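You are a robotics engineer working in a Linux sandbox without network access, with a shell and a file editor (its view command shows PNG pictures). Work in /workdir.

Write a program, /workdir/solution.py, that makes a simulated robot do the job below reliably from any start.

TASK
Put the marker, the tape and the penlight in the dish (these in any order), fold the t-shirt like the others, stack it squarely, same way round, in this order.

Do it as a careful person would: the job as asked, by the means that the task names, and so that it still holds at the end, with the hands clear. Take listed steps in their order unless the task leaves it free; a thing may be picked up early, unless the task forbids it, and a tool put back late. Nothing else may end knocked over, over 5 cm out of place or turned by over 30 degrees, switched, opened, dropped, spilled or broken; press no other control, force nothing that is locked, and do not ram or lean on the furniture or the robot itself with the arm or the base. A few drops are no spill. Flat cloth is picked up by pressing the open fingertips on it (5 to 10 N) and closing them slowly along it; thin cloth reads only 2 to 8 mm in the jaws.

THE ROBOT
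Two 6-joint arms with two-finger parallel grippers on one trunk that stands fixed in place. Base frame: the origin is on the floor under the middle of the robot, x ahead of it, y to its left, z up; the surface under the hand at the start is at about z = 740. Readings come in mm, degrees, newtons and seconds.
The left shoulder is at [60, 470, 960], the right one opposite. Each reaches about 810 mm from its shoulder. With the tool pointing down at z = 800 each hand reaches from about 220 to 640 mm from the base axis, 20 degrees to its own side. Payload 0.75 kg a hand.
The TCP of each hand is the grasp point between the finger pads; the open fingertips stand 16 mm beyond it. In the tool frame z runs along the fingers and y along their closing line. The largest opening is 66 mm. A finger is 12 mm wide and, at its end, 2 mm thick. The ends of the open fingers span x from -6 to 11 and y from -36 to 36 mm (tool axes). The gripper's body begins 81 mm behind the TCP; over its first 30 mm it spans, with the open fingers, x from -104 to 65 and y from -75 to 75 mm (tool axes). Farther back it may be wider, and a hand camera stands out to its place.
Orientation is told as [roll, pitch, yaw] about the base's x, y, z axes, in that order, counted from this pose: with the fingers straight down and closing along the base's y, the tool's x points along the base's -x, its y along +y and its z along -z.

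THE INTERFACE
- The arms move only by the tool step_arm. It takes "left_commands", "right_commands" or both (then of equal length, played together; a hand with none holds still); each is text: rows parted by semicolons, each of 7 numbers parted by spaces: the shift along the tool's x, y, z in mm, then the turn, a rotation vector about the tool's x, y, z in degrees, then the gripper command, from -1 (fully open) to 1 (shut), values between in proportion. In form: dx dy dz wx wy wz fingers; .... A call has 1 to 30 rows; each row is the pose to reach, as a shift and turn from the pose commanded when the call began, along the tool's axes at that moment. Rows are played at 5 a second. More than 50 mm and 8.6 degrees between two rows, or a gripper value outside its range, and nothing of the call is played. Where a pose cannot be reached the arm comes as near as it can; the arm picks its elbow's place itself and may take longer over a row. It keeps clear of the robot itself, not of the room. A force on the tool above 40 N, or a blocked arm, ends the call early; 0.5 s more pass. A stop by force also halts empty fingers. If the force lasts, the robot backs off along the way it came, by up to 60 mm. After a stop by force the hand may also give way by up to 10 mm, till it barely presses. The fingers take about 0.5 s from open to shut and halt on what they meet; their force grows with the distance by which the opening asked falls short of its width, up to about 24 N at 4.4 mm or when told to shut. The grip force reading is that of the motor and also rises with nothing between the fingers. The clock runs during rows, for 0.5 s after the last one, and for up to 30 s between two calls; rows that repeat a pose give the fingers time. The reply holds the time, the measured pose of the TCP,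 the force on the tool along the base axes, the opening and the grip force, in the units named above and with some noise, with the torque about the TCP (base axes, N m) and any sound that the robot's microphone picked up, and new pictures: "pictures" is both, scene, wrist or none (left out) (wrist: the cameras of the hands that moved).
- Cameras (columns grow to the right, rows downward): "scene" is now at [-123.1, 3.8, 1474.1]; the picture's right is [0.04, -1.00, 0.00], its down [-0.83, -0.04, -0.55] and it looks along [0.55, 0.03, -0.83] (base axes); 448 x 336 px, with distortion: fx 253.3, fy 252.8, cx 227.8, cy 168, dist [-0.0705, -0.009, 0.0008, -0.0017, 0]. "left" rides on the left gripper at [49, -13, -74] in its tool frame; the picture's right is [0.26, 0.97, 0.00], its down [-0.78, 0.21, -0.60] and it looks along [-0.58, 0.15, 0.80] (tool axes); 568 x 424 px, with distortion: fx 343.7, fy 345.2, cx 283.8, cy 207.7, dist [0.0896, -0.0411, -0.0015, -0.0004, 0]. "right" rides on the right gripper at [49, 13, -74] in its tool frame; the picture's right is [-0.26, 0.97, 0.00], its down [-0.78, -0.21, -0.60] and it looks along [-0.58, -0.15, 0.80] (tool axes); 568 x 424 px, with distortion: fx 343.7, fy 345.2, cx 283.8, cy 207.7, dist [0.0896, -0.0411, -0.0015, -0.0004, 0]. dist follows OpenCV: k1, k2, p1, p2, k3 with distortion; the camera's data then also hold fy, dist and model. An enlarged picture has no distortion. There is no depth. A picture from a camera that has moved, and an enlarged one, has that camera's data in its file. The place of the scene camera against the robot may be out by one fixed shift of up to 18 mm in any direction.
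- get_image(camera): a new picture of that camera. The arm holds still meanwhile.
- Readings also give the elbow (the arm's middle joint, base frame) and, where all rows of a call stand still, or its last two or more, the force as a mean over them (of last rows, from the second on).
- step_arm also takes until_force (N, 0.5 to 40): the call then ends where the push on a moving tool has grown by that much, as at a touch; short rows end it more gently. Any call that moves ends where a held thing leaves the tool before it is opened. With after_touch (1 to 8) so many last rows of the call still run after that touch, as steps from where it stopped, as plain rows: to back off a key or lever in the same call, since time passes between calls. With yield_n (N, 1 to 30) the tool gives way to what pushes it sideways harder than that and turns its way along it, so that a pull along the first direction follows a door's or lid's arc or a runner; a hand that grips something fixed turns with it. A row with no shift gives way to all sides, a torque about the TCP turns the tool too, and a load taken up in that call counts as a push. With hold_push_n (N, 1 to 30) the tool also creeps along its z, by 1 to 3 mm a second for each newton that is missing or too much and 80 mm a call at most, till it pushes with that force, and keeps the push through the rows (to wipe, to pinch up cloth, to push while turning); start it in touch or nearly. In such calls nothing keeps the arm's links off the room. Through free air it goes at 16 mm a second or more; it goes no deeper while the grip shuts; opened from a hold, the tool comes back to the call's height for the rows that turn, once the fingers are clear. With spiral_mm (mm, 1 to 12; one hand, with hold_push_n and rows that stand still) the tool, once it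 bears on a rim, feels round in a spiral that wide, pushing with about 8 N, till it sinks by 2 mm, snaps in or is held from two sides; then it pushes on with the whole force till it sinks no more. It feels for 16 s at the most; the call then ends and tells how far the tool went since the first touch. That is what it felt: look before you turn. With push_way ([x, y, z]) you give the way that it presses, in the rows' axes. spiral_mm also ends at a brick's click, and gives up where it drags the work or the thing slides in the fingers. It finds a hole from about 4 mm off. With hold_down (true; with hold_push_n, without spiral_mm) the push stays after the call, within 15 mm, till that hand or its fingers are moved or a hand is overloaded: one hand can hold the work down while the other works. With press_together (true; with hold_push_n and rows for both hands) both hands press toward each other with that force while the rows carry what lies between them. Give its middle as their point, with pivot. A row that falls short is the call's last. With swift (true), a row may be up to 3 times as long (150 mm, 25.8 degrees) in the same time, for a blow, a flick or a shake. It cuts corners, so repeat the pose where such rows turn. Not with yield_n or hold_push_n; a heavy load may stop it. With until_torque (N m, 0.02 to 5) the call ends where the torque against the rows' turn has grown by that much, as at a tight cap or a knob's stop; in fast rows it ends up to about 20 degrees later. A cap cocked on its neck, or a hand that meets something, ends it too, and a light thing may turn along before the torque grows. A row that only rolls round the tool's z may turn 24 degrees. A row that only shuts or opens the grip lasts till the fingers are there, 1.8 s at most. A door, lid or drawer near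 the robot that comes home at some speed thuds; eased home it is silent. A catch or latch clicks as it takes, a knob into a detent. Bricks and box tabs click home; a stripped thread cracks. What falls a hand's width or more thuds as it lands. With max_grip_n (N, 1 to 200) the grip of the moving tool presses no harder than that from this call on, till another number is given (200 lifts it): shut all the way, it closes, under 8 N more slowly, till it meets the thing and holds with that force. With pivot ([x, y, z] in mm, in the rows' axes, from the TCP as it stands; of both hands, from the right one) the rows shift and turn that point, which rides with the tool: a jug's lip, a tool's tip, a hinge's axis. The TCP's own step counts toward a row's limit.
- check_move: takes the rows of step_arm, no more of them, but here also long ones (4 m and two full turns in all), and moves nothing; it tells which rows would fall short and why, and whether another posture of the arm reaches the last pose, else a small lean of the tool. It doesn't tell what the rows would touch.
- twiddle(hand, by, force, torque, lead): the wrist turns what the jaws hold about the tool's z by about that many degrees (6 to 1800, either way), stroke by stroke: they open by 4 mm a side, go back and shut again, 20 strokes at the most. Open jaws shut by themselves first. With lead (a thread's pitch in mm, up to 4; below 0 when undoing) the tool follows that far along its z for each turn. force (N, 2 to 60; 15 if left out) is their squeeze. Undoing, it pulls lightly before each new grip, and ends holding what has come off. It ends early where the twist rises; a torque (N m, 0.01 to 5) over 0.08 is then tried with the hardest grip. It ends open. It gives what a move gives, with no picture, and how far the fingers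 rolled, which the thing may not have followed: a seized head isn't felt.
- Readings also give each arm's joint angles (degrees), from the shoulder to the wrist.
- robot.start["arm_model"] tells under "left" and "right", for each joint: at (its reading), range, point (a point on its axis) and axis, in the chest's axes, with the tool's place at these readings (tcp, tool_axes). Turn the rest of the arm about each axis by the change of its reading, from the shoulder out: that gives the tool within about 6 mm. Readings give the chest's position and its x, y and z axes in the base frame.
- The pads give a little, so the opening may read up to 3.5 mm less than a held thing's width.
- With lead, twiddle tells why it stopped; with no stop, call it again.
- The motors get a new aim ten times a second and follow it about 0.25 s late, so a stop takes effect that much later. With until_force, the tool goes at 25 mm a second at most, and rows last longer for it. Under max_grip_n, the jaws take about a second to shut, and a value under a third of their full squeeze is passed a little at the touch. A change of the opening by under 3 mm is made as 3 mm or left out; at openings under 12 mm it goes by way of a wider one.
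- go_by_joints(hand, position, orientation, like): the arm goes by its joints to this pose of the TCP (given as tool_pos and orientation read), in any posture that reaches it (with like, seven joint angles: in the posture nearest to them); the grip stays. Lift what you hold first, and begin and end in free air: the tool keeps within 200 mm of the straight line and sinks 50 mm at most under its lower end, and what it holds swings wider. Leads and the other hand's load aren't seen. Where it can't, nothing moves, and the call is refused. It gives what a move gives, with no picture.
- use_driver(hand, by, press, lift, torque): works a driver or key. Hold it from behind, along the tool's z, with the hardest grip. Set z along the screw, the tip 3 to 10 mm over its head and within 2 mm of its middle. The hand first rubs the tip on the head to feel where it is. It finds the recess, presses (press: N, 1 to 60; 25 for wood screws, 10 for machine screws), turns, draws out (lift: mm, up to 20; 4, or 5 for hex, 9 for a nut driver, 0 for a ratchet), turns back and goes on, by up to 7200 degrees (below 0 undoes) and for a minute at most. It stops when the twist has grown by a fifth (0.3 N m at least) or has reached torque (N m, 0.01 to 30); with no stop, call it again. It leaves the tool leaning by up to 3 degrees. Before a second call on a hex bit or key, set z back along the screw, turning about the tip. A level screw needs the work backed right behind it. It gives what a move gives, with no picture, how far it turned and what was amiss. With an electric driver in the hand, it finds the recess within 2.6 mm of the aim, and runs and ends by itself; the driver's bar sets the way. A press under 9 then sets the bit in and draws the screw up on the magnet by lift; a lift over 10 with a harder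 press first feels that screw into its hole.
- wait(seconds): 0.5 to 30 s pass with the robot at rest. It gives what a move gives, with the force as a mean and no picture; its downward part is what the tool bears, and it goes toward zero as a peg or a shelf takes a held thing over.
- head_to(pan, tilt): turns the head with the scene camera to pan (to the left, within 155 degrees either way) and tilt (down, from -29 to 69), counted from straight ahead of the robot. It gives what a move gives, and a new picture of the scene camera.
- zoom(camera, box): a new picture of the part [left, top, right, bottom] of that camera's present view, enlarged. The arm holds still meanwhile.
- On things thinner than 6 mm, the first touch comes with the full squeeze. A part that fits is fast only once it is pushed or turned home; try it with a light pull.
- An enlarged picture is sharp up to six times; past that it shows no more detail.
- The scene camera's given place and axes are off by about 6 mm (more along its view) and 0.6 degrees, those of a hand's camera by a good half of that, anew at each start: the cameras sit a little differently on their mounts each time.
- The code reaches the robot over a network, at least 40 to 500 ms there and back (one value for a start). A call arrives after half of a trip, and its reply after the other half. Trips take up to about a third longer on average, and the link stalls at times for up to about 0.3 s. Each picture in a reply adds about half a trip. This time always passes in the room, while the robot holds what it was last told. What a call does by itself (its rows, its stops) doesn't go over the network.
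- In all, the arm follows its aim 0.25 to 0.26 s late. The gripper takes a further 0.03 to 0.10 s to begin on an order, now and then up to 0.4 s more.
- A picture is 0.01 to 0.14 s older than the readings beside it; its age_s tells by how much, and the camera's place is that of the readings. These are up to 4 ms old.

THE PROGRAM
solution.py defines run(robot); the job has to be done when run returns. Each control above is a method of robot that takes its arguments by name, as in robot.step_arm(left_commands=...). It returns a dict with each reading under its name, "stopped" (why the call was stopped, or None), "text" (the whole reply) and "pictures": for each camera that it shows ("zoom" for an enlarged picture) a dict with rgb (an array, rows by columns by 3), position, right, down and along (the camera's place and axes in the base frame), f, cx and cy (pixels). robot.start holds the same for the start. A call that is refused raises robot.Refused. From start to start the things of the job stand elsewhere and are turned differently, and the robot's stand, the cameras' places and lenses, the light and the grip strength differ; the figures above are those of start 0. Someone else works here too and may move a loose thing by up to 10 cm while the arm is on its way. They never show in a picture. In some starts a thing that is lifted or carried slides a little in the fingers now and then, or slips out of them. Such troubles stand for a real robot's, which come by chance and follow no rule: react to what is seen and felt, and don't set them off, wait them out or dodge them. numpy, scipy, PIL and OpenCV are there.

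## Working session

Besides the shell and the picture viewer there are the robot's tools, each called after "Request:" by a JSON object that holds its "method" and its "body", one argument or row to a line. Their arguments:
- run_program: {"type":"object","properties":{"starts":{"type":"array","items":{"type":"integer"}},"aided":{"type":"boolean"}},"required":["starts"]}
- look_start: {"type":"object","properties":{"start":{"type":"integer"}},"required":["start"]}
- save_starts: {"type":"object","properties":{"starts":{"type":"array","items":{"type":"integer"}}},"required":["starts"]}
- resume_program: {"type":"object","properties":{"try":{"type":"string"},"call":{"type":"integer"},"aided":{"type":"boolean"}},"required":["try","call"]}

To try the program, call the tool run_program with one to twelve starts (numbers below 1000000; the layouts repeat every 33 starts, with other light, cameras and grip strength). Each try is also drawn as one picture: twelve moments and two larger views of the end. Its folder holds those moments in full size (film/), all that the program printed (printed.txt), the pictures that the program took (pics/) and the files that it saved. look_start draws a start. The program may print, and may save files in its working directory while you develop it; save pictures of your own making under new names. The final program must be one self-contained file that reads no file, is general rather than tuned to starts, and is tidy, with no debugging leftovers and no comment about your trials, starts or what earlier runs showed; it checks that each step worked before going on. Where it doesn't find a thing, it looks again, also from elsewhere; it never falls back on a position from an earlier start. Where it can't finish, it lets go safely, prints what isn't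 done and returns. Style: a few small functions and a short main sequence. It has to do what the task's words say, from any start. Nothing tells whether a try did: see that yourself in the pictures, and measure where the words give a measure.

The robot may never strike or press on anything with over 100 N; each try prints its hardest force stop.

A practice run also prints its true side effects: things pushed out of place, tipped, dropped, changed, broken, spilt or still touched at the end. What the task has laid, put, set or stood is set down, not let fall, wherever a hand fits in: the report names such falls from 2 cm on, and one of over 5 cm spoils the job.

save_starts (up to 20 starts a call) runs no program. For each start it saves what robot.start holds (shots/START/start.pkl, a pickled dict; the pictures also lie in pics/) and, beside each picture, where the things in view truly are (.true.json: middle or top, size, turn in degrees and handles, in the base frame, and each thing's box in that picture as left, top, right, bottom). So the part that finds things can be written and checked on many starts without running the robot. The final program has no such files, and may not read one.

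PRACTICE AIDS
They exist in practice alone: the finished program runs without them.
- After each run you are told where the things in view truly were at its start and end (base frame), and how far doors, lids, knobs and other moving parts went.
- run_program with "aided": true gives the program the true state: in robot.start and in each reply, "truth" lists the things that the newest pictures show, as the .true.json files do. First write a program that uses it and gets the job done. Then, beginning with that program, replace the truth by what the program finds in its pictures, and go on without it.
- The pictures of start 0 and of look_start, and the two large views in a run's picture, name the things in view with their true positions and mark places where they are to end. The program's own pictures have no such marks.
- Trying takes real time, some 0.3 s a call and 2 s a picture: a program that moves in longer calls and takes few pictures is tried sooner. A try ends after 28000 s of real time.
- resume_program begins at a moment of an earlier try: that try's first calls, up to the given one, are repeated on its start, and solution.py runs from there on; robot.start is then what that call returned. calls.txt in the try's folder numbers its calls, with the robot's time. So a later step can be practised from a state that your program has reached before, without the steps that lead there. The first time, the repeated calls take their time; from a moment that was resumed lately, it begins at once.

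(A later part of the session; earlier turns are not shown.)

```bash
cd /workdir/dev && cat src/a_base.py
```

```text
"""Puts the marker, the tape and the penlight in the dish, folds the t-shirt and stacks it.

The t-shirt lies face down. Its hem is folded up to the shoulders and its left side is folded in;
it is then drawn up to the pile and its right side is folded by turning it over onto the pile,
which leaves it face up with the collar on the far side. Lengths are in mm, angles in degrees.
"""
import math
import re
from collections import namedtuple

import cv2
import numpy as np
from scipy.optimize import least_squares
from scipy.spatial.transform import Rotation

TABLE = 740.0
SIDE = {'left': 1, 'right': -1}
DOWN = np.diag([-1.0, 1.0, -1.0])      # tool axes with the fingers straight down
TIP = np.array([2.5, 0.0, 16.0])       # middle of the fingertips in the tool frame
TIP_EDGE = np.array([6.0, 0.0, 0.0])   # from there to the corner that the head sees
OPEN, SHUT = 66.0, 0.0
ARM_LENGTH = 585.0                     # from the shoulder to the wrist, nearly stretched
TRUNK_CLEARANCE = 262.0                # nearer than this x the hand has to lean back

# Hue range (OpenCV) and least saturation; length, width and height.
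COLOURS = {'dish': (-8, 5, 120), 'penlight': (7, 15, 120), 'marker': (18, 32, 125),
           'tape': (45, 85, 60), 'cloth': (98, 125, 48)}
SIZES = {'dish': (170, 140, 30), 'penlight': (96, 30, 19), 'marker': (127, 19, 20), 'tape': (57, 52, 26)}
# Places in the dish, along it and across it: where a thing is lowered, and where it is slid to then.
SLOTS = {'penlight': ((-12, 24), (-32, 38)), 'tape': ((38, -14), (54, 6)), 'marker': ((-4, -39), (-4, -42))}

Thing = namedtuple('Thing', 'centre yaw height', defaults=[0])
Hold = namedtuple('Hold', 'along height')      # of the fingertips, from the middle of a thing's underside


class Failed(Exception):
    """A step could not be done."""


# ---------------------------------------------------------------- geometry

def heading(angle):
    return np.array([math.cos(math.radians(angle)), math.sin(math.radians(angle))])


def bearing(vector):
    return math.degrees(math.atan2(vector[1], vector[0]))


def nearest_turn(angle, wanted, period=180):
    return (angle - wanted + period / 2) % period - period / 2 + wanted


def at(xy, z):
    return np.array([xy[0], xy[1], z], float)


def leaned(axes, lean, toward):
    """The tool tilted so that its fingers point by `lean` toward the bearing `toward`."""
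    return Rotation.from_rotvec(lean * at(heading(toward - 90), 0), degrees=True).as_matrix() @ axes


def tool(yaw, lean=0, toward=0):
    """Tool axes with the fingers closing across the bearing `yaw`."""
    return leaned(Rotation.from_euler('z', yaw, degrees=True).as_matrix() @ DOWN, lean, toward)


def shoulder(hand):
    return np.array([60.0, 470.0 * SIDE[hand], 960.0])


def outward(hand, point):
    return bearing(point[:2] - shoulder(hand)[:2])


def stretch(hand, tip, axes):
    return np.linalg.norm(tip - 208 * axes[:, 2] - shoulder(hand))


def reaching(hand, tip, axes, toward=None):
    """The axes, tilted outward no more than it takes to reach the point."""
    toward = outward(hand, tip) if toward is None else toward
    for lean in range(80):
        if stretch(hand, tip, leaned(axes, lean, toward)) <= ARM_LENGTH:
            return leaned(axes, lean, toward)
    return leaned(axes, 45, toward)


def level(hand, tip, yaw):
    """Axes that close across `yaw` and reach the point with the two fingertips at nearly one height."""
    yaw = nearest_turn(yaw, outward(hand, tip))
    back = np.clip((TRUNK_CLEARANCE + 20 - tip[0]) * 0.3, 0, 18)
    return reaching(hand, tip, tool(yaw, back, 180), yaw + bearing(heading(outward(hand, tip) - yaw) * (1, 0.1)))


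def turn_between(hand, begin, end):
    """The rotation vector from one way point to the next that doesn't lead the wrist into its stop."""
    turn = Rotation.from_matrix(begin[1].T @ end[1]).as_rotvec()
    angle = np.linalg.norm(turn)
    halfway = begin[1] @ Rotation.from_rotvec(turn / 2).as_matrix()
    if angle > 2 and halfway[:2, 0] @ heading(outward(hand, (begin[0] + end[0]) / 2)) > 0:
        return turn * (1 - 2 * math.pi / angle)
    return turn


def lowest(axes, opening):
    """How far the lowest corner of the fingertips stands under their middle."""
    return 8.5 * abs(axes[2, 0]) + (opening / 2 + 2) * abs(axes[2, 1])


class Frame:
    """A t-shirt's axes on the table: d runs from the neck to the hem, w to the left."""

    def __init__(self, neck, yaw):
        self.neck, self.yaw = np.array(neck, float), yaw
        self.up, self.left = heading(yaw), heading(yaw + 90)

    def __call__(self, d, w, z=TABLE):
        return at(self.neck - d * self.up + w * self.left, z)

    def measure(self, points):
        offset = np.asarray(points)[..., :2] - self.neck
        return -offset @ self.up, offset @ self.left


# ---------------------------------------------------------------- arms

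class Arms:
    """Moves the fingertips through way points (tip, axes, opening); None keeps a value."""

    def __init__(self, robot):
        self.robot, self.reply = robot, robot.start
        self.aim = {hand: (self.tip(hand), self.axes(hand), OPEN) for hand in SIDE}

    def axes(self, hand):
        return Rotation.from_euler('xyz', self.reply[hand + '_orientation'], degrees=True).as_matrix() @ DOWN

    def tip(self, hand):
        return np.array(self.reply[hand + '_tool_pos']) + self.axes(hand) @ TIP

    def width(self, hand):
        return self.reply[hand + '_width']

    def plan(self, ways, step):
        """Rows that lead through the way points, as many for one hand as for the other."""
        poses = {hand: [self.aim[hand]] for hand in ways}
        for goals in zip(*ways.values()):
            legs = {}
            for hand, goal in zip(ways, goals):
                begin = poses[hand][-1]
                end = [b if g is None else g for b, g in zip(begin, (*goal, None, None))]
                legs[hand] = begin, end, turn_between(hand, begin, end)
            count = math.ceil(max(max(np.linalg.norm(end[0] - begin[0]) / step, np.linalg.norm(turn) / 0.14, 1)
                                  for begin, end, turn in legs.values()) - 1e-6)
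            for hand, (begin, end, turn) in legs.items():
                poses[hand] += [(begin[0] + f * (end[0] - begin[0]),
                                 begin[1] @ Rotation.from_rotvec(f * turn).as_matrix(),
                                 begin[2] + f * (end[2] - begin[2])) for f in np.linspace(0, 1, count + 1)[1:]]
        return {hand: rows[1:] for hand, rows in poses.items()}

    def move(self, ways, step=47, hold=0):
        """Returns whether the way was played to its end; rows that fall short are passed over."""
        ways = {hand: rows + rows[-1:] * hold for hand, rows in self.plan(ways, step).items()}
        for _ in range(10):
            poses = self.plan(ways, step)
            played = self.play({hand: rows[:21] for hand, rows in poses.items()})
            ways = {hand: rows[played:] for hand, rows in poses.items() if rows[played:]}
            if self.reply['stopped'] or not ways:
                break
        return not self.reply['stopped'] and not ways

    def play(self, poses, **options):
        """Sends one call and returns how many of its rows were played: it ends at a row that falls short."""
        commands = {}
        for hand, rows in poses.items():
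            tip0, axes0, _ = self.aim[hand]
            commands[hand + '_commands'] = '; '.join(' '.join('%.3f' % value for value in (
                *(axes0.T @ (tip - axes @ TIP - tip0) + TIP),
                *Rotation.from_matrix(axes0.T @ axes).as_rotvec(degrees=True),
                1 - 2 * opening / OPEN)) for tip, axes, opening in rows)
        self.reply = self.robot.step_arm(**commands, **options)
        short = re.search(r'out of reach\D*(\d+)', self.reply['text'])
        played = int(short[1]) if short else len(rows)
        if self.reply['stopped'] or short: note('STOP', self.reply['t'], self.reply['stopped'], len(rows), [l[:250] for l in self.reply['text'].split('\n') if 'out of reach' in l], {h: (np.round(poses[h][played - 1][0]), np.round(self.tip(h) - poses[h][played - 1][0])) for h in poses})  # dev
        for hand, rows in poses.items():
            tip, axes, opening = rows[played - 1]
            if self.reply['stopped'] or (short and np.linalg.norm(self.tip(hand) - tip) > 12):
                tip, axes = self.tip(hand), self.axes(hand)
            self.aim[hand] = tip, axes, opening
        return played

    def approach(self, tips, step=14):
        """Goes the rest of the way from where the soft joints have really got to."""
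        return self.move({hand: [(self.aim[hand][0] + tip - self.tip(hand),)] for hand, tip in tips.items()}, step, 1)

    def settle(self, hand, tip):
        """Comes down to a point until it is met, each time from above, so that the joints stick alike."""
        for _ in range(3):
            error = tip - self.tip(hand)
            if np.linalg.norm(error) < 2.5:
                break
            self.move({hand: [(self.aim[hand][0] + error + (0, 0, 25),), (self.aim[hand][0] + error,)]}, 14, 1)

    def lower(self, hand, tip):
        """Lets the hand down to a point. Returns how far above it the hand stays."""
        self.approach({hand: tip})
        for _ in range(2):
            above = self.tip(hand)[2] - tip[2]
            if above > 2:
                self.move({hand: [(self.aim[hand][0] - (0, 0, min(above, 6)),)]}, hold=2)
        return self.tip(hand)[2] - tip[2]

    def shift(self, hands, *offsets, step=47):
        return self.move({hand: [(self.aim[hand][0] + offset,) for offset in offsets] for hand in hands}, step)

    def feel(self, offsets, force):
        """Moves the hands slowly by their offsets until the push on one has grown by `force`."""
        ways = {hand: [(self.aim[hand][0] + offset,)] for hand, offset in offsets.items()}
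        self.play(self.plan(ways, 5), until_force=force)

    def grip(self, hands, opening):
        return self.move({hand: [(None, None, opening)] for hand in hands}, hold=1)

    def rise(self, hands, *offsets):
        """Like shift, but the empty hands tilt outward where they would come near full stretch."""
        return self.move({hand: [(self.aim[hand][0] + offset, reaching(hand, self.aim[hand][0] + offset, self.aim[hand][1]))
                                 for offset in offsets] for hand in hands})

    def park(self, hands=SIDE):
        """Raises the hands and takes them out of the head's view."""
        for _ in range(3):
            ways = {}
            for hand in hands:
                tip, axes, _ = self.aim[hand]
                above = at(tip + 0.08 * (shoulder(hand) - tip), max(tip[2], 900))
                ways[hand] = [(above, reaching(hand, above, axes)), (at((330, 660 * SIDE[hand]), 1070), tool(0))]
            if self.move(ways):
                return
        raise Failed('the hands could not be taken clear')


# ---------------------------------------------------------------- eyes

def project(picture, points):
    offset = np.asarray(points, float) - picture['position']
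    depth = offset @ picture['along']
    return np.stack([picture['cx'] + picture['f'] * (offset @ picture['right']) / depth,
                     picture['cy'] + picture['f'] * (offset @ picture['down']) / depth], -1)


def on_plane(picture, pixels, z):
    slopes = (np.reshape(pixels, (-1, 2)) - [picture['cx'], picture['cy']]) / picture['f']
    rays = slopes @ np.array([picture['right'], picture['down']]) + picture['along']
    return (picture['position'] + rays * (z - picture['position'][2]) / rays[:, 2:])[:, :2].astype(np.float32)


def sampled(picture, points):
    """The picture's colours at a grid of points."""
    return cv2.remap(cv2.GaussianBlur(picture['rgb'], (0, 0), 1), project(picture, points).astype(np.float32), None, cv2.INTER_LINEAR)


def grid(xs, ys, z):
    x, y = np.meshgrid(xs, ys, indexing='ij')
    return np.dstack([x, y, np.full(x.shape, z)])


def corrected(picture, error):
    """The picture with its camera shifted by error[:3] and turned by error[3:]."""
    turn = Rotation.from_rotvec(error[3:], degrees=True)
    return {**picture, 'position': picture['position'] + error[:3],
            **{axis: turn.apply(picture[axis]) for axis in ('right', 'down', 'along')}}


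def patches(mask):
    """Outlines of a mask's patches, the largest first."""
    mask = cv2.morphologyEx(mask.astype(np.uint8), cv2.MORPH_OPEN, np.ones((3, 3), np.uint8))
    outlines = cv2.findContours(mask, cv2.RETR_EXTERNAL, cv2.CHAIN_APPROX_NONE)[0]
    return sorted((o for o in outlines if cv2.contourArea(o) > 30), key=cv2.contourArea, reverse=True)


def coloured(picture, name):
    hsv = cv2.cvtColor(cv2.GaussianBlur(picture['rgb'], (0, 0), 0.8), cv2.COLOR_RGB2HSV).astype(int)
    low, high, saturation = COLOURS[name]
    return patches(((hsv[..., 0] - low) % 180 <= high - low) & (hsv[..., 1] >= saturation) & (hsv[..., 2] > 40))


def footprint(picture, outline, base, height):
    """What a block stands on: the overlap of its outline as cast on its bottom and on its top."""
    area, overlap = cv2.intersectConvexConvex(*(
        cv2.convexHull(on_plane(picture, outline, base + part * height)) for part in (0.12, 0.88)))
    if area < 150:
        return None
    centre, sides, yaw = cv2.minAreaRect(overlap)
    return Thing(np.array(centre), yaw if sides[0] >= sides[1] else yaw + 90, height), np.array(sorted(sides)[::-1])


def spot_thing(picture, name, base=TABLE, tolerance=1.0):
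    """The patch or patches of the thing's colour that have its size, lying flat or else on its edge, if any."""
    length, width, height = SIZES[name]
    outlines = coloured(picture, name)
    outlines += [np.concatenate(outlines[:count]) for count in (2, 3) if count <= len(outlines)]
    for sides, tall in (((length, width), height), ((length, height), width)):
        slack = 9 + 0.12 * np.array(sides)
        prints = filter(None, (footprint(picture, outline, base, tall) for outline in outlines))
        misfit, thing = min(((max(abs(size - sides) / slack), thing) for thing, size in prints),
                            key=lambda pair: pair[0], default=(2, None))
        if misfit < tolerance:
            return thing
        if name == 'dish':
            break
    return None


def spot_fingertip(picture, tip, axes):
    """The pixel where the dark, shut fingers end."""
    rgb = cv2.GaussianBlur(picture['rgb'], (0, 0), 1).astype(int)
    expected = project(picture, tip)
    along = expected - project(picture, tip - 30 * axes[:, 2])
    along /= np.linalg.norm(along)
    scale = picture['f'] / np.linalg.norm(tip - picture['position'])
    offset = (np.dstack(np.indices(rgb.shape[:2])[::-1]) - expected) / scale
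    window = np.linalg.norm(offset, axis=2) < 45
    dark = (rgb.max(2) < 0.55 * np.percentile(rgb.max(2), 60)) & (np.ptp(rgb, axis=2) < 18)
    outlines = patches(dark & window)
    if not outlines:
        return None
    pixels = outlines[0][:, 0]
    return pixels[pixels @ along > (pixels @ along).max() - 2].mean(0)


class Eyes:
    """Enlarged pictures of the head camera, with its place corrected against the fingertips."""

    def __init__(self, robot):
        self.robot, self.error = robot, np.zeros(6)
        self.view = robot.head_to(pan=-8, tilt=50)['pictures']['scene']

    def look(self, centre, radius):
        """A picture of what lies within `radius` (one number, or along x and y) of a point."""
        corners = [np.array(centre) + at(np.array([a, b]) * radius, 0) for a in (-1, 1) for b in (-1, 1)]
        pixels = project(self.view, corners)
        size = self.view['rgb'].shape[1::-1]
        box = [*np.clip(pixels.min(0), 0, size), *np.clip(pixels.max(0), 0, size)]
        picture = self.robot.zoom(camera='scene', box=[int(edge) for edge in box])
        if 'truth' in picture: truths(picture)  # dev
        self.last = corrected(picture['pictures']['zoom'], self.error); return self.last  # dev
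        return corrected(picture['pictures']['zoom'], self.error)

    def from_hand(self, hand):
        height, width, _ = self.robot.start['pictures'][hand]['rgb'].shape
        return self.robot.zoom(camera=hand, box=[0, 0, width, height])['pictures']['zoom']

    def calibrate(self, arms):
        sightings = []

        def misses(error):
            return np.array([(project(corrected(picture, error), tip) - pixel) * 900 / picture['f']
                             for picture, tip, pixel in sightings])

        for places in (((520, 330, 805), (390, -580, 830)), ((510, 140, 815), (540, -290, 810)),
                       ((340, 80, 815), (330, -200, 815)), ((340, 300, 810), (440, -220, 815))):
            arms.move({hand: [(np.add(place, (0, 0, 40)), tool(0), SHUT), (np.array(place, float),)]
                       for hand, place in zip(SIDE, places)}, hold=1)
            for hand in SIDE:
                tip = arms.tip(hand) + arms.axes(hand) @ TIP_EDGE
                picture = self.look(tip, 70)
                pixel = spot_fingertip(picture, tip, arms.axes(hand))
                if pixel is not None:
                    sightings.append((picture, tip, pixel))
        if len(sightings) < 4:
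            raise Failed('the head camera does not see the fingertips')
        self.error = least_squares(lambda e: np.r_[misses(e).ravel() / 2, e[:3] / 12, e[3:] / 0.5],
                                   np.zeros(6), loss='soft_l1').x
        note('calib', np.round(self.error, 1), np.round(misses(self.error)).tolist())  # dev
        if np.median(np.linalg.norm(misses(self.error), axis=1)) > 8:
            raise Failed('the head camera and the arms disagree')

    def search(self, name, near=None):
        """Looks for a thing where it was last, then part by part over the table."""
        parts = [(x, y, TABLE) for y in (380, -330, 20, -620) for x in (370, 680)]
        for centre in ([at(near, TABLE)] if near is not None else []) + parts:
            thing = spot_thing(self.look(centre, (230, 260)), name)
            if thing:
                return thing
        return None
```

```bash
cd /workdir/dev && cat src/b_items.py src/d_main.py
```

```text
# ---------------------------------------------------------------- the dish and the small things

def find(arms, eyes, name, near=None):
    """Finds a thing; if it doesn't show, looks again with the hands out of the way, then elsewhere."""
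    thing = spot_thing(eyes.look(at(near, TABLE), 170), name) if near is not None else None
    if not thing:
        arms.park()
        thing = eyes.search(name, near)
    if not thing:
        arms.move({hand: [(at((420, 620 * side), 1180),)] for hand, side in SIDE.items()})
        thing = eyes.search(name, near)
    if not thing:
        raise Failed('the %s is nowhere to be seen' % name)
    return thing


def dish_axes(dish):
    """The bearing of the dish's length, and unit vectors along it and to its left."""
    yaw = nearest_turn(dish.yaw, 0)
    return yaw, heading(yaw), heading(yaw + 90)


def slide_dish(arms, eyes, dish, goal_y):
    """Slides the dish sideways with the open fingertips against its left wall."""
    for _ in range(3):
        yaw, _, across = dish_axes(dish)
        way = goal_y - dish.centre[1]
        if abs(way) < 18:
            return dish
        contact, slack = (56, -25) if way > 0 else (80, 25)
        start = dish.centre + (contact + slack) * across
        end = dish.centre + contact * across + (0, way)
        axes = level('left', at(start, TABLE), yaw + 90)
        arms.move({'left': [(at(start, 850), axes, OPEN)]})
        seen = spot_thing(eyes.look(at(dish.centre, TABLE), 170), 'dish')
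        if seen and np.linalg.norm(seen.centre - dish.centre) > 15:
            dish = seen
            continue
        arms.move({'left': [(at(start, 790),)]})
        arms.approach({'left': at(start, TABLE + 14)})
        if arms.tip('left')[2] < TABLE + 24:
            arms.shift(['left'], at(end - start, 0), at(end - start + slack / 2 * across, 0), step=20)
        arms.shift(['left'], (0, 0, 130))
        dish = find(arms, eyes, 'dish', dish.centre + (0, way))
        note('dish', np.round(dish.centre), round(dish.yaw), goal_y, TRUTH.get('dish', {}).get('centre'))  # dev
    if abs(goal_y - dish.centre[1]) > 30:
        raise Failed('the dish could not be slid')
    return dish


def holds(arms, hand):
    return arms.width(hand) > 11


def jaw_side(axes):
    """The level direction along the jaws' faces."""
    return heading(bearing(axes[:, 0]))


def jaw_middle(picture, tip, axes):
    """Where a hand's camera, which sits a little off its given place, sees the middle of the open jaws."""
    across = np.arange(-45, 45.1, 0.5)
    rgb = sampled(picture, tip + grid(np.arange(-8, 16, 0.5), across, 0) @ axes.T)
    value = rgb.max(2)
    fingers = patches((value < 0.6 * np.median(value)) & (value < 1.5 * rgb[..., 0] + 3))[:2]
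    if len(fingers) < 2:
        return tip
    first, second = sorted((across[finger[:, 0, 0]] for finger in fingers), key=np.mean)
    return tip + np.clip((first.max() + second.min()) / 2, -6, 6) * axes[:, 1]


def off_centre(arms, eyes, hand, name, thing, base):
    """How far the hand's own camera sees the thing to one side of where it was thought to be."""
    picture = eyes.from_hand(hand)
    keep('hand_' + name, picture)  # dev
    error = jaw_middle(picture, arms.tip(hand), arms.axes(hand)) - arms.tip(hand)
    note(' jaws', np.round(error, 1))  # dev
    axes = Frame(thing.centre + error[:2], thing.yaw)
    for outline in coloured(picture, name)[:1]:
        d, w = axes.measure(on_plane(picture, outline, base + 0.8 * thing.height))
        w = w[abs(d) < 24]
        if len(w) and abs(np.ptp(w) - (sum(SIZES[name][1:]) - thing.height)) < 9:
            return np.clip((w.min() + w.max()) / 2, -14, 14) * axes.left
    return np.zeros(2)


def cloth_moved(before, after, centre):
    """Whether the creases around a point have changed from one picture to the other."""
    span = np.arange(-130, 130, 2.0)
    views = [sampled(picture, at(centre, 0) + grid(span, span, TABLE + 5)).astype(np.float32) + 1 for picture in (before, after)]
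    cloth = np.all([(rgb[..., 0] < 0.78 * rgb[..., 2]) & (rgb[..., 2] > 50) for rgb in views], 0)
    cloth = cv2.erode(cloth.astype(np.uint8), np.ones((15, 15), np.uint8)) > 0
    creases = [(cv2.GaussianBlur(shade, (0, 0), 1.5) - cv2.GaussianBlur(shade, (0, 0), 4))[cloth]
               for shade in (np.log(rgb[..., 2]) for rgb in views)]
    note(' likeness', cloth.sum(), cloth.sum() > 1000 and round(np.corrcoef(creases)[0, 1], 2))  # dev
    return cloth.sum() > 1000 and np.corrcoef(creases)[0, 1] < 0.7


def hover_over(arms, eyes, hand, name, thing, base, opening):
    """Brings the open hand over a thing and looks at it again. Returns the thing as it lies now, if it shows."""
    period = 90 if name == 'tape' else 180
    thing = thing._replace(yaw=nearest_turn(thing.yaw, 100, period))
    for _ in range(3):
        axes = level(hand, at(thing.centre, base), thing.yaw)
        arms.move({hand: [(at(thing.centre, base + 125), axes, opening), (at(thing.centre, base + 105),)]})
        seen = spot_thing(eyes.look(at(thing.centre, base), 150), name, base)
        note('pick', hand, name, np.round(thing.centre), round(thing.yaw), seen and (np.round(seen.centre), round(seen.yaw), seen.height), {k: TRUTH.get(name, {}).get(k) for k in ('centre', 'yaw')}); keep('pick_' + name, eyes.last)  # dev
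        if not seen:
            return None
        turned = nearest_turn(seen.yaw - thing.yaw, 0, period)
        moved = np.linalg.norm(seen.centre - thing.centre)
        thing = Thing(seen.centre, thing.yaw + turned, seen.height)
        if moved < 15 and abs(turned) < 8:
            break
    return thing


def straddle(arms, eyes, hand, name, thing, base):
    """Centres the open fingers just over a thing by the hand's own camera. Returns the place."""
    axes = level(hand, at(thing.centre, base), thing.yaw)
    height = base + thing.height + 9 + lowest(axes, arms.aim[hand][2])
    arms.move({hand: [(at(thing.centre, height + 45), axes), (at(thing.centre, height + 6),)]}, 25, 1)
    arms.settle(hand, at(thing.centre, height))
    for _ in range(2):
        aside = off_centre(arms, eyes, hand, name, thing, base)
        note(' aside', np.round(aside, 1), np.round(arms.tip(hand) - at(thing.centre, height), 1))  # dev
        thing = thing._replace(centre=thing.centre + aside)
        arms.settle(hand, at(thing.centre, height))
        if np.linalg.norm(aside) < 4:
            break
    return thing.centre


def pick(arms, eyes, hand, name, thing, base):
    """Takes a thing from above: lower after a miss, higher and elsewhere if cloth came with it. Returns the hold."""
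    length, width, height = SIZES[name]
    opening, along, above = min(width + 19, OPEN), 0, 1 + (height - 19) / 2
    for _ in range(4):
        thing = hover_over(arms, eyes, hand, name, thing, base, opening)
        if not thing:
            break
        before, offset = eyes.look(at(thing.centre, base), 150), along * heading(thing.yaw)
        place = straddle(arms, eyes, hand, name, thing._replace(centre=thing.centre + offset), base)
        axes = arms.aim[hand][1]
        goal = at(place, base + above + lowest(axes, opening))
        short = arms.lower(hand, goal)
        note(' down', (along, above), np.round(arms.tip(hand) - goal, 1))  # dev
        if short < 8:
            arms.grip([hand], SHUT)
            lifted = holds(arms, hand) and arms.shift([hand], (0, 0, 50), step=30) and holds(arms, hand)
            snagged = lifted and base > TABLE and cloth_moved(before, eyes.look(at(thing.centre, base), 150), thing.centre)
            keep('lifted_' + name, eyes.last); note(' lifted', bool(lifted and not snagged), arms.width(hand))  # dev
            if not lifted:
                above = max(above - 3, -3)
            elif snagged:
                arms.approach({hand: goal})
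                along, above = math.copysign(0.3 * (length - width), -along), above + 3
            else:
                return Hold(offset @ jaw_side(axes), max(above + short, 2))
            arms.grip([hand], opening)
        arms.shift([hand], (0, 0, 95))
    return None


def set_down(arms, hand, hold, entry, place, yaw, base):
    """Carries the held thing low over the table, lowers it at `entry` and leaves it at `place`."""
    axes, width = level(hand, at(place, base), yaw), arms.width(hand)
    entry, place = (point + hold.along * jaw_side(axes) for point in (entry, place))
    floor = base + hold.height + lowest(axes, width)
    if arms.move({hand: [(at(entry, TABLE + 54 + hold.height), axes), (at(entry, floor + 38),)]}, step=35) and holds(arms, hand):
        arms.approach({hand: at(entry, floor + 32)})
        arms.approach({hand: at(entry, floor + 6)})
        arms.approach({hand: at(place, floor)})
        note(' set', np.round(place), round(yaw), np.round(arms.tip(hand) - at(place, floor), 1), arms.width(hand))  # dev
    arms.grip([hand], min(width + 13, OPEN))
    arms.shift([hand], (0, 0, 35), step=18)
    arms.shift([hand], (0, 0, 85))


def in_dish(picture, name, dish):
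    """Whether a good part of the thing shows within the dish's walls, and none of it outside."""
    _, along, across = dish_axes(dish)
    length, width, height = SIZES[name]
    for outline in coloured(picture, name):
        for top in (0.8 * height, 0.8 * width):
            points = on_plane(picture, outline, TABLE + 4 + top)
            inside = abs((points - dish.centre) @ np.c_[along, across]) < np.array(SIZES['dish'][:2]) / 2 + 4
            if cv2.contourArea(cv2.convexHull(points)) > 0.3 * length * width and inside.all():
                return True
    return False


def put_in_dish(arms, eyes, name, thing, dish, relay):
    """Only the left hand reaches the dish: the right one passes things by way of the relay spot."""
    base = TABLE
    for _ in range(7):
        hand = 'left' if thing.centre[1] > -115 else 'right'
        near = thing.centre
        hold = pick(arms, eyes, hand, name, thing, base)
        if hold:
            base = TABLE + 5
            if hand == 'left':
                dish = spot_thing(eyes.look(at(dish.centre, TABLE), 190), 'dish', tolerance=0.4) or dish
                yaw, along, across = dish_axes(dish)
                set_down(arms, hand, hold, *(dish.centre + a * along + b * across for a, b in SLOTS[name]), yaw, TABLE + 4)
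            else:
                set_down(arms, hand, hold, relay.centre, relay.centre, relay.yaw, base)
            near = arms.tip(hand)[:2]
        if hand == 'right':
            arms.move({hand: [(at((380, -420), 960), tool(0))]})
        dish = find(arms, eyes, 'dish', dish.centre)
        if in_dish(eyes.look(at(dish.centre, TABLE), 130), name, dish):
            keep('in_' + name, eyes.last)  # dev
            return dish
        thing = find(arms, eyes, name, near)
    raise Failed('the %s could not be put in the dish' % name)


def relay_spot(picture):
    """The smoothest place that both hands reach, and the bearing of the cloth's folds there."""
    points = grid(np.arange(200, 560, 2.0), np.arange(-180, 180, 2.0), TABLE + 5)
    x, y = points[..., 0], points[..., 1]
    grey = cv2.cvtColor(sampled(picture, points), cv2.COLOR_RGB2GRAY)
    dx, dy = np.gradient(cv2.GaussianBlur(np.log(grey + 5.0), (0, 0), 1.5))
    roughness = cv2.GaussianBlur(np.hypot(dx, dy), (0, 0), 9)
    shared = (x > 285) & (np.hypot(x - 60, abs(y) + 470) < ARM_LENGTH + 10)
    best = np.unravel_index(np.argmin(np.where(shared, roughness, np.inf)), x.shape)
    around = np.hypot(x - x[best] - 30, y - y[best]) < 70
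    across = bearing((np.sum((dx * dx - dy * dy)[around]), np.sum(2 * (dx * dy)[around]))) / 2
    return Thing(np.array([x[best] - 5, y[best]]), across + 90)


def run(robot):
    K.update(variant(robot))  # dev
    arms, eyes = Arms(robot), Eyes(robot)
    try:
        eyes.calibrate(arms)
        arms.park()
        pile = survey_pile(arms, eyes)
        note('pile', np.round(pile.frame.neck), round(pile.frame.yaw, 1), np.round(pile[1:]))  # dev
        table = Frame(pile.frame(-K['ahead'] - K['more'], pile.width / 2 + 381)[:2], pile.frame.yaw)
        relay = relay_spot(eyes.look((380, 0, TABLE), 200))
        things = {name: find(arms, eyes, name) for name in ('dish', *SLOTS)}
        home = things.pop('dish')
        dish = slide_dish(arms, eyes, home, max(home.centre[1], table(0, 462)[1]))
        for name, thing in things.items():
            dish = put_in_dish(arms, eyes, name, thing, dish, relay)
        arms.park()
        note('items done', arms.reply['t'], joints(arms))  # dev
        if not K.get('items_only'):  # dev
            fold_hem(arms, eyes, table, pile.length)
            _, shirt = spread_shirt(eyes, table(150, 0))
            state('half', eyes); note(' shirt', np.round(shirt.neck), round(shirt.yaw, 1))  # dev
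            bare = pile_from_above(arms, eyes, pile)
            arms.park(['right'])
            fold_side(arms, eyes, 'right', shirt, K['lines'][0])
            fold_side(arms, eyes, 'left', shirt, K['lines'][1])
            shirt = draw_to_pile(arms, eyes, shirt, pile)
            arms.move({'right': [(at((330, -700), 1000), tool(0))]})
            eyes.look(pile.frame(180, 140, 790), (230, 340)); state('dragged', eyes)  # dev
            turn_onto_pile(arms, eyes, shirt, pile)
            square_corners(arms, eyes, pile, bare)
        dish = slide_dish(arms, eyes, find(arms, eyes, 'dish', dish.centre), home.centre[1])
        arms.park()
        eyes.look(at(dish.centre, TABLE), 130); keep('rawdish', eyes.last); note('done', arms.reply['t'])  # dev
    except Failed as failure:
        print('Not done:', failure)
        note('FAILED', failure)  # dev
```

```bash
cd /workdir/dev && cat src/c_cloth.py
```

```text
# ---------------------------------------------------------------- the t-shirt

SHIRT_LENGTH = 700.0
Pile = namedtuple('Pile', 'frame length width top')


def cloth_in(picture, z, pieces=1):
    """The outline of the largest piece or pieces of cloth in a picture."""
    outlines = coloured(picture, 'cloth')
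    if not outlines:
        raise Failed('the t-shirt is nowhere to be seen')
    return on_plane(picture, np.concatenate(outlines[:pieces]), z)


def cloth_outline(eyes, centre, radius):
    return cloth_in(eyes.look(at(centre, TABLE), radius), TABLE + 5)


def survey_pile(arms, eyes):
    """Feels for the pile's top and measures its edges. Its frame starts at the top shirt's neck."""
    picture = eyes.look((440, -600, TABLE), (270, 200))
    outline = cloth_in(picture, TABLE + 30)
    middle = (outline.min(0) + outline.max(0)) / 2
    arms.move({'right': [(at(middle, 900), tool(0), SHUT), (at(middle, 830),)]})
    arms.feel({'right': (0, 0, -85)}, 9)
    top = arms.tip('right')[2]
    note('pile top', top)  # dev
    arms.park(['right'])
    upper, lower = (cloth_in(picture, z) for z in (top - 6, (top + TABLE) / 2 + 2))
    flank = upper[(abs(upper[:, 0] - middle[0]) < 110) & (upper[:, 1] < middle[1])]
    yaw = math.degrees(math.atan(np.polyfit(flank[:, 0], flank[:, 1], 1)[0]))
    axes = Frame((0, 0), yaw)
    far, right = axes.measure(lower)[0].min(), np.median(axes.measure(flank)[1])
    near, left = axes.measure(lower)[0].max(), np.percentile(axes.measure(lower)[1], 90)
    return Pile(Frame(axes(far, (left + right) / 2)[:2], yaw), near - far, left - right, top)


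def neck_of(outline, frame):
    """The middle between the two peaks of the neckline, which lie about the frame's middle line."""
    d, w = frame.measure(outline)
    first = np.argmin(np.where(abs(w) < 150, d, np.inf))
    second = np.argmin(np.where(abs(abs(w - w[first]) - 140) < 28, d, np.inf))
    return outline[[first, second]].mean(0)


def spread_shirt(eyes, centre):
    """The outline and the frame of the t-shirt while both sleeves are out."""
    outline = cloth_outline(eyes, centre, (340, 400))
    cuffs = outline[[np.argmax(outline[:, 1]), np.argmin(outline[:, 1])]]
    rough = Frame(cuffs.mean(0), bearing(cuffs[0] - cuffs[1]) - 90)
    return outline, Frame(neck_of(outline, rough), rough.yaw)


def hem_middle(outline, frame):
    """(d, w) of the hem's middle; the trunk may hide one corner, so d is that of the lower one."""
    d, w = frame.measure(outline)
    corners = [np.argmax(d + w), np.argmax(d - w)]
    return d[corners].max(), w[corners].mean()


def farthest(values, across, line):
    """The largest of an outline's values where it crosses a line."""
    crossing = values[abs(across - line) < 12]
    if not len(crossing):
        raise Failed('an edge of the t-shirt is not where it should be')
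    return crossing.max()


def hem_at(outline, frame, w):
    return farthest(*frame.measure(outline), w)


def side_at(outline, frame, d, side):
    along, w = frame.measure(outline)
    return side * farthest(side * w, along, d)


def press(arms, grips, surface):
    """Sets the open fingertips on the cloth; grips maps hands to (place, axes, opening)."""
    arms.move({hand: [(at(place, surface + 100), axes, opening), (at(place, surface + 40),)]
               for hand, (place, axes, opening) in grips.items()})
    arms.approach({hand: at(place, surface + 28) for hand, (place, _, _) in grips.items()})
    goals = {hand: at(place, surface - 2.5 + lowest(axes, opening)) for hand, (place, axes, opening) in grips.items()}
    arms.approach(goals)
    for _ in range(2):
        light = [hand for hand in grips if arms.tip(hand)[2] - goals[hand][2] < 3]
        note(' press', {h: (np.round(arms.tip(h) - goals[h], 1).tolist(), arms.reply[h + '_force'][2]) for h in grips})  # dev
        if not light:
            break
        for hand in light:
            goals[hand][2] -= 3
        arms.shift(light, (0, 0, -3), (0, 0, -3))


def holds_cloth(arms, hands):
    return all(arms.width(hand) > 0.7 for hand in hands)


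def pinch(arms, grips, surface=TABLE, slide=(0, 0)):
    """Pinches the cloth up, sliding meanwhile. Returns whether every hand holds it; if not, all let go."""
    press(arms, grips, surface)
    if np.any(slide):
        arms.move({hand: [(arms.aim[hand][0] + at(slide, 0), None, 12), (None, None, SHUT)] for hand in grips}, 9, 1)
    else:
        arms.grip(grips, SHUT)
    if holds_cloth(arms, grips):
        arms.shift(grips, (0, 0, 16), (0, 0, 16))
    note(' pinch', {h: arms.width(h) for h in grips}, 't', arms.reply['t'])  # dev
    if holds_cloth(arms, grips):
        return True
    let_go(arms, grips, np.zeros(2))
    return False


def let_go(arms, hands, away, opening=36):
    arms.grip(hands, opening)
    arms.rise(hands, at(12 * away, 25), at(10 * away, 80))


def persist(what, attempt, *arguments):
    if not any(attempt(*arguments) for _ in range(4)):
        raise Failed(what + ' failed four times')


def free_hem(arms, places, yaw, brink, allowance=0):
    """Pushes the hem away where it is too near the trunk or the table's brink for a grip. Returns whether it was."""
    goal = max(TRUNK_CLEARANCE + 37, brink + 62)
    near = {hand: place for hand, place in places.items() if place[0] < goal - 17 - allowance}
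    if near:
        press(arms, {hand: ((max(x, brink), y), tool(yaw, 18, 180), 40) for hand, (x, y, _) in near.items()}, TABLE)
        arms.move({hand: [(arms.aim[hand][0] + (goal - place[0], 0, 0),)] for hand, place in near.items()}, 15, 1)
        arms.shift(near, (0, 0, 70))
    return bool(near)


def take_hem(arms, eyes, shirt, brink):
    """Takes the hem by its edge with both hands, one finger of each beside it and one on it."""
    arms.move({hand: [(at((400, 360 * side), 960), tool(-90 * side))] for hand, side in SIDE.items()})
    outline = cloth_outline(eyes, (480, -30), (300, 400))
    state('freed', eyes)  # dev
    _, middle = hem_middle(outline, shirt)
    lines = {hand: middle + side * K['hw'] for hand, side in SIDE.items()}
    places = {hand: shirt(hem_at(outline, shirt, w) - K['W'] / 2 + K['out'], w) for hand, w in lines.items()}
    note(' hem', round(middle), {h: np.round(g) for h, g in places.items()}, joints(arms))  # dev
    if free_hem(arms, places, shirt.yaw, brink, allowance=34):
        return False
    return pinch(arms, {hand: (places[hand], tool(-90 * side), K['W']) for hand, side in SIDE.items()})


def carry_hem(arms, table, spread, stations, step=40):
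    """Leads both hands through stations (d, height, lean toward the neck) of the table's frame."""
    ways = {hand: [] for hand in SIDE}
    for d, height, lean in stations:
        for hand, side in SIDE.items():
            tip = table(d, side * spread, TABLE + height)
            ways[hand].append((tip, reaching(hand, tip, tool(table.yaw - 90 * side, lean, table.yaw))))
    if not (arms.move(ways, step) and holds_cloth(arms, SIDE)):
        raise Failed('the hem slipped from the fingers')


def fold_hem(arms, eyes, table, length):
    """Lifts the hem, draws the shirt smooth until its neck is at the table frame's origin, and lays the hem over."""
    outline, shirt = spread_shirt(eyes, (520, -30))
    state('init', eyes)  # dev
    hem, middle = hem_middle(outline, shirt)
    note(' shirt', np.round(shirt.neck), round(shirt.yaw, 1), round(hem), round(middle))  # dev
    brink = table(length + K['ahead'] + K['more'], 0)[0]
    free_hem(arms, {hand: shirt(hem - 20, middle + side * K['hw']) for hand, side in SIDE.items()}, shirt.yaw, brink)
    persist('taking the hem', take_hem, arms, eyes, shirt, brink)
    spread = np.linalg.norm(arms.tip('left') - arms.tip('right')) / 2 + K.get('spread', -2)
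    begin = np.mean([table.measure(arms.tip(hand))[0] for hand in SIDE])
    back, height = K['back'], 330
    carry_hem(arms, table, spread, [(begin, 100, 0), (begin + 30, 220, 5), (back, height, 10)])
    spread += K['taut']
    carry_hem(arms, table, spread, [(back, height, 10)])
    for _ in range(4):
        neck = neck_of(cloth_outline(eyes, table(-10, 0), (130, 170)), table)
        short = -table.measure(neck)[0]
        note(' neck', np.round(neck), round(short), back, TRUTH.get('work t-shirt', {}).get('neck'))  # dev
        if short < 7:
            break
        back += short + 4
        carry_hem(arms, table, spread, [(back, height, 10)], 15)
    state('up', eyes, True)  # dev
    land = K['land'] - short
    rise = length - K['land']
    carry_hem(arms, table, spread, [(length + 15, rise + K['apex'], 0), (land + K['run'] + 110, 140, -20), (land + K['run'], 38, K['lean'])])
    carry_hem(arms, table, spread, [(land, 32, K['lean'])], 20)
    arms.approach({hand: table(land, side * spread, TABLE + K['endz']) for hand, side in SIDE.items()})
    state('rawover', eyes, True)  # dev
    let_go(arms, SIDE, table.up)
    arms.park()


def take_cuff(arms, eyes, hand, shirt, d):
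    """Pinches a sleeve near its end."""
    outline = cloth_outline(eyes, shirt(d, SIDE[hand] * 200), (200, 210))
    place = shirt(d, side_at(outline, shirt, d, SIDE[hand]) - SIDE[hand] * 24)
    return pinch(arms, {hand: (place, level(hand, place, shirt.yaw), 36)})


def arch(begin, end, height, swerve, count=10):
    """Points of a bow from begin to end; swerve maps parts of the way to offsets along x."""
    angles = np.linspace(0, math.pi, count + 1)[1:]
    parts = (1 - np.cos(angles)) / 2
    aside = np.interp(parts, [0, *swerve, 1], [0, *swerve.values(), 0])
    return [at(begin + part * (end - begin) + (x, 0, 0), begin[2] + (end[2] - begin[2]) * a / math.pi + height * math.sin(a))
            for a, part, x in zip(angles, parts, aside)]


def side_fold(eyes, shirt, side):
    """How far from the shirt's middle a side's fold lies; the arm may hide a part of it."""
    picture = eyes.look(shirt(170, 110 * side), (220, 130))
    keep('sidefold', picture)  # dev
    d, w = shirt.measure(cloth_in(picture, TABLE + 5, pieces=3))
    return np.percentile([(side * w)[(abs(d - line) < 12) & (abs(w) < 210)].max(initial=0) for line in range(50, 330, 20)], 75)


def fold_side(arms, eyes, hand, shirt, line):
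    """Folds a side in by its sleeve, and draws that on until the fold lies so far from the shirt's middle."""
    side = SIDE[hand]
    persist('taking the %s sleeve' % hand, take_cuff, arms, eyes, hand, shirt, K['cuff'])
    d, w = shirt.measure(arms.tip(hand))
    way = arch(shirt(d, w, TABLE + 12), shirt(d + K['skew'][side > 0], side * (2 * line + K['slack']) - w, TABLE + K['fh']), K['farc'], {})
    arms.move({hand: [(tip, reaching(hand, tip, tool(shirt.yaw))) for tip in way]}, 35, 1)
    for _ in range(3):
        if not holds_cloth(arms, [hand]):
            raise Failed('the %s sleeve slipped from the fingers' % hand)
        outside = side_fold(eyes, shirt, side) - line
        note(' flap', hand, round(line), round(outside, 1), np.round(shirt.measure(arms.tip(hand))))  # dev
        if outside < 3:
            break
        tip = arms.aim[hand][0] - at(side * min(2 * outside, 30) * shirt.left, 0)
        arms.move({hand: [(tip, reaching(hand, tip, tool(shirt.yaw)))]}, 15, 1)
    let_go(arms, [hand], -side * shirt.left)
    arms.park([hand])


def left_fold(outline, shirt, pile):
    """How far the shirt's left fold is from the pile."""
    fold = np.array([shirt(d, side_at(outline, shirt, d, 1)) for d in range(80, 340, 20)])
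    d, w = pile.frame.measure(fold)
    note(' fold', round(w.mean() - pile.width / 2), 'turned', round(-math.degrees(math.atan(np.polyfit(d, w, 1)[0])), 1), 'neck', np.round(shirt.neck), TRUTH.get('work t-shirt', {}).get('neck'))  # dev
    return w.mean() - pile.width / 2


def take_fold(arms, eyes, shirt, d, side):
    """Takes a side of the folded shirt by its edge, one finger beside it and one on it."""
    outline = cloth_outline(eyes, shirt(170, 40 * side), (240, 200))
    place = shirt(d, side_at(outline, shirt, d, side) - side * (K['tw'] / 2 - 10))
    return pinch(arms, {'right': (place, reaching('right', place, tool(shirt.yaw, 20 * (side > 0), shirt.yaw - 90)), K['tw'])},
                 slide=-side * K['roll'][side > 0] * shirt.left)


def draw_to_pile(arms, eyes, shirt, pile):
    """Draws the folded shirt by its right edge until that lies on the pile's edge. Returns its new frame."""
    outline = cloth_outline(eyes, shirt(170, 0), (250, 260))
    shirt = Frame(neck_of(outline, shirt), shirt.yaw)
    goal = np.clip(np.mean([side_at(outline, shirt, d, 1) - side_at(outline, shirt, d, -1) for d in (120, 190, 260)]), 235, 265) + K['gap']
    note(' packet', [round(side_at(outline, shirt, d, side)) for side in (1, -1) for d in (50, 190, 320)], round(goal))  # dev
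    way = ((goal - left_fold(outline, shirt, pile)) * pile.frame.left
           + (pile.frame.measure(shirt.neck)[0] + K['ahead']) * pile.frame.up)
    state('flap', eyes)  # dev
    persist('taking the right fold', take_fold, arms, eyes, shirt, K['drag_d'], -1)
    length, start = np.linalg.norm(way), arms.tip('right')[:2]
    along = way / length
    note(' way', np.round(way))  # dev
    stations = [(20, 0), (length - 140, 0), (length - 70, K['lift']), (length - 30, K['lift'])]
    arms.move({'right': [(at(start + gone * along, pile.top + height),) for gone, height in stations]}, 25)
    shirt = Frame(shirt.neck + way, pile.frame.yaw)
    for _ in range(4):
        short = left_fold(cloth_outline(eyes, shirt(170, 60), (250, 260)), shirt, pile) - goal
        if short < 5 or not holds_cloth(arms, ['right']):
            break
        arms.shift(['right'], at(short * along, 0), step=15)
    arms.move({'right': [(at(arms.aim['right'][0], pile.top + 22),)]})
    let_go(arms, ['right'], -shirt.left)
    if short > 25:
        raise Failed('the t-shirt could not be drawn up to the pile')
    return shirt


def turn_onto_pile(arms, eyes, shirt, pile):
    """Turns the folded shirt over its right edge onto the pile, like a page."""
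    corner = corners_of(cloth_outline(eyes, shirt(170, 60), (250, 220)), shirt, 1)[1]
    far = np.clip(shirt.measure(corner)[0], -15, 30)
    note(' corner', np.round(pile.frame.measure(corner)), round(far))  # dev
    persist('taking the left fold', take_fold, arms, eyes, shirt, far + K['turn_d'], 1)
    begin = arms.tip('right')
    end = pile.frame(K['turn_d'] + K['target'], K['endw'] - pile.width / 2, pile.top + K['endh'])
    way = arch(at(begin, TABLE + 20), end, K['arc'], K['zig'])
    poses = [(tip, tool(shirt.yaw, lean, shirt.yaw - 90)) for tip, lean in zip(way, np.interp(range(1, 11), (0, 4, 10), K['leans']))]
    for k, part in enumerate((poses[:3], poses[3:5], poses[5:7], poses[7:]) if K['pics'] else (poses,)):
        if k: eyes.look(pile.frame(180, 130, 800), (220, 300)); keep('rawturn%d' % k, eyes.last)  # dev
        if not arms.move({'right': part}, K['turn_step']):
            raise Failed('the left fold slipped from the fingers')
    arms.approach({'right': end})
    let_go(arms, ['right'], -shirt.left, 50)


def pile_from_above(arms, eyes, pile):
    """Pictures of the pile's right and left side by the right hand's camera, always from the same places."""
    pictures = {}
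    arms.move({'right': [(at(arms.aim['right'][0], 920),), (pile.frame(160, -15, 1080), tool(pile.frame.yaw - 75), SHUT)]})
    for side, w in ((-1, -15), (1, 186)):
        arms.move({'right': [(pile.frame(190, w, 1080),)]}, hold=2)
        pictures[side] = eyes.from_hand('right')
        keep('wpile%d' % (side > 0), pictures[side])  # dev
    return pictures


def tint(picture):
    """Red against blue: over 1 on the table, under 0.78 on cloth, and lower on the pile than on the t-shirt."""
    rgb = cv2.GaussianBlur(picture['rgb'].astype(np.float32), (0, 0), 1.5) + 1
    return rgb[..., 0] / rgb[..., 2]


def patches_on(pile, picture, mask, z):
    """The outline of what a mask covers on the pile, though the fingers may cut it in two."""
    outlines = [on_plane(picture, outline, z) for outline in
                patches(cv2.morphologyEx(mask.astype(np.uint8), cv2.MORPH_OPEN, np.ones((7, 7), np.uint8)))]
    outlines = [outline for outline in outlines if cv2.contourArea(outline) > 6000
                and np.linalg.norm(outline.mean(0) - pile.frame(pile.length / 2, 0)[:2]) < 190]
    if not outlines:
        raise Failed("the hand's camera does not see the t-shirt on the pile")
    return np.concatenate(outlines)


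def corners_of(outline, frame, side):
    """The near and the far corner on one side."""
    d, w = frame.measure(outline)
    return np.array([outline[reach > reach.max() - 5].mean(0) for reach in (side * w + d, side * w - d)])


def outlines_on_pile(bare, covered, pile, side):
    """One side of the pile and of the shirt on it, both shifted so that the pile's lies where it was surveyed."""
    before, after = tint(bare), tint(covered)
    under = patches_on(pile, bare, before < 0.78, pile.top - 8)
    over = patches_on(pile, covered, (after < 0.78) & (after > np.median(before[before < 0.78]) + 0.03), pile.top + 17)
    surveyed = [pile.frame(d, side * pile.width / 2)[:2] for d in (pile.length + 4, 30)]
    shift = (surveyed - corners_of(under, pile.frame, side)).mean(0)
    return under + shift, over + shift


def inset(under, over, frame, d, side):
    """How far the shirt's edge lies inside the pile's."""
    return side * (side_at(under, frame, d, side) - side_at(over, frame, d, side))


def pinch_on_pile(arms, pile, place):
    """Takes the shirt's right edge with a light push, the outer finger on the pile."""
    axes = reaching('right', at(place, pile.top), tool(pile.frame.yaw, K['elean'], pile.frame.yaw + 90), pile.frame.yaw)
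    low = pile.top + lowest(axes, K['ew'])
    arms.move({'right': [(at(place, low + 110), axes, K['ew']), (at(place, low + 42),)]})
    arms.approach({'right': at(place, low + 28)})
    arms.approach({'right': at(place, low + K['edepth'])})
    tip, f = arms.aim['right'][0], arms.reply['right_force']
    z = arms.tip('right') - at(place, low)  # dev
    slide = at(K['eroll'] * pile.frame.left, 0)
    rows = [(tip + part * slide, axes, (1 - part) * K['ew']) for part in [0] * 5 + [0.2, 0.4, 0.6, 0.8, 1, 1]]
    arms.play({'right': rows}, hold_push_n=K['push'])
    note(' ppinch', np.round(z), f, round(arms.tip('right')[2] - low), arms.reply['right_force'], arms.width('right'))  # dev
    return holds_cloth(arms, ['right'])


def pull_edge(arms, pile, edge, way):
    """Takes the shirt's right edge at a point and carries it along the way."""
    d, w = pile.frame.measure(edge)
    place = pile.frame(d, max(w, K['emin'] - pile.width / 2) + K['ew'] / 2 - 8)[:2]
    if not pinch_on_pile(arms, pile, place):
        arms.rise(['right'], (0, 0, 100))
        return
    goal = place + way
    arms.shift(['right'], (0, 0, K['elift']), at(goal - arms.tip('right')[:2], K['elift']), step=12)
    note(' held', arms.width('right'))  # dev
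    arms.approach({'right': at(goal, pile.top + 14)})
    let_go(arms, ['right'], -pile.frame.left, K['ew'])


def end_insets(under, over, frame, side):
    """How far the shirt's near and far end lie inside the pile's, on one side."""
    piles, shirts = (d[side * w > 45] for d, w in (frame.measure(outline) for outline in (under, over)))
    if not len(shirts):
        raise Failed('the t-shirt does not cover the pile')
    return piles.max() - shirts.max(), shirts.min() - piles.min()


def edge_point(outline, pile, d):
    """The point of the shirt's right edge at d, or nearer the middle where the corner lies far inside."""
    along, w = pile.frame.measure(outline)
    return outline[np.argmin(abs(along - d) + 0.3 * w + 3 * np.maximum(w + pile.width / 2 - 60, 0))]


def corner_pulls(sides, pile, tolerance):
    """Where to take the shirt's right edge and how to move it, so that its corners come onto the pile's."""
    frame, (under, over) = pile.frame, sides[-1]
    near, far = end_insets(under, over, frame, -1)
    pulls = []
    for d, ahead in ((pile.length - 32 - np.clip(near, -10, 25), np.clip(-near - 2, -10, 15)),
                     (60, K['fahead'] + np.clip(far - 10, 0, 25))):
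        edge = edge_point(over, pile, d)
        d, w = frame.measure(edge)
        right, left = w - side_at(under, frame, d, -1), inset(*sides[1], frame, d, 1)
        way = right - np.clip((right + left) / 2, -8, K['eback'])
        wanted = right > tolerance or (left < -22 and right > 8)
        note(' pull' if wanted else ' keep', round(d), round(right), round(left), round(way), round(ahead))  # dev
        if wanted:
            pulls.append((edge, ahead * frame.up - min(way, K['limit']) * frame.left))
    return pulls


def square_corners(arms, eyes, pile, bare):
    """Pulls the corners that trailed in the turn out to the pile's."""
    frame = pile.frame
    for turn in range(K['rounds'] + 1):
        covered = pile_from_above(arms, eyes, pile)
        arms.move({'right': [(at((330, -780), 1040), tool(0))]}); eyes.look(pile.frame(180, 0, 790), (230, 200)); state('end%d' % turn, eyes)  # dev
        sides = {side: outlines_on_pile(bare[side], covered[side], pile, side) for side in (-1, 1)}
        for side, (under, over) in sides.items(): note(' side', side, 'insets', [round(inset(under, over, frame, d, side)) for d in (70, 120, 190, 260, pile.length - 35)], 'near,far', np.round(end_insets(under, over, frame, side)))  # dev
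        pulls = corner_pulls(sides, pile, 22 if turn else 16)
        if not pulls or turn == K['rounds']:
            return
        for pull in pulls:
            pull_edge(arms, pile, *pull)
```

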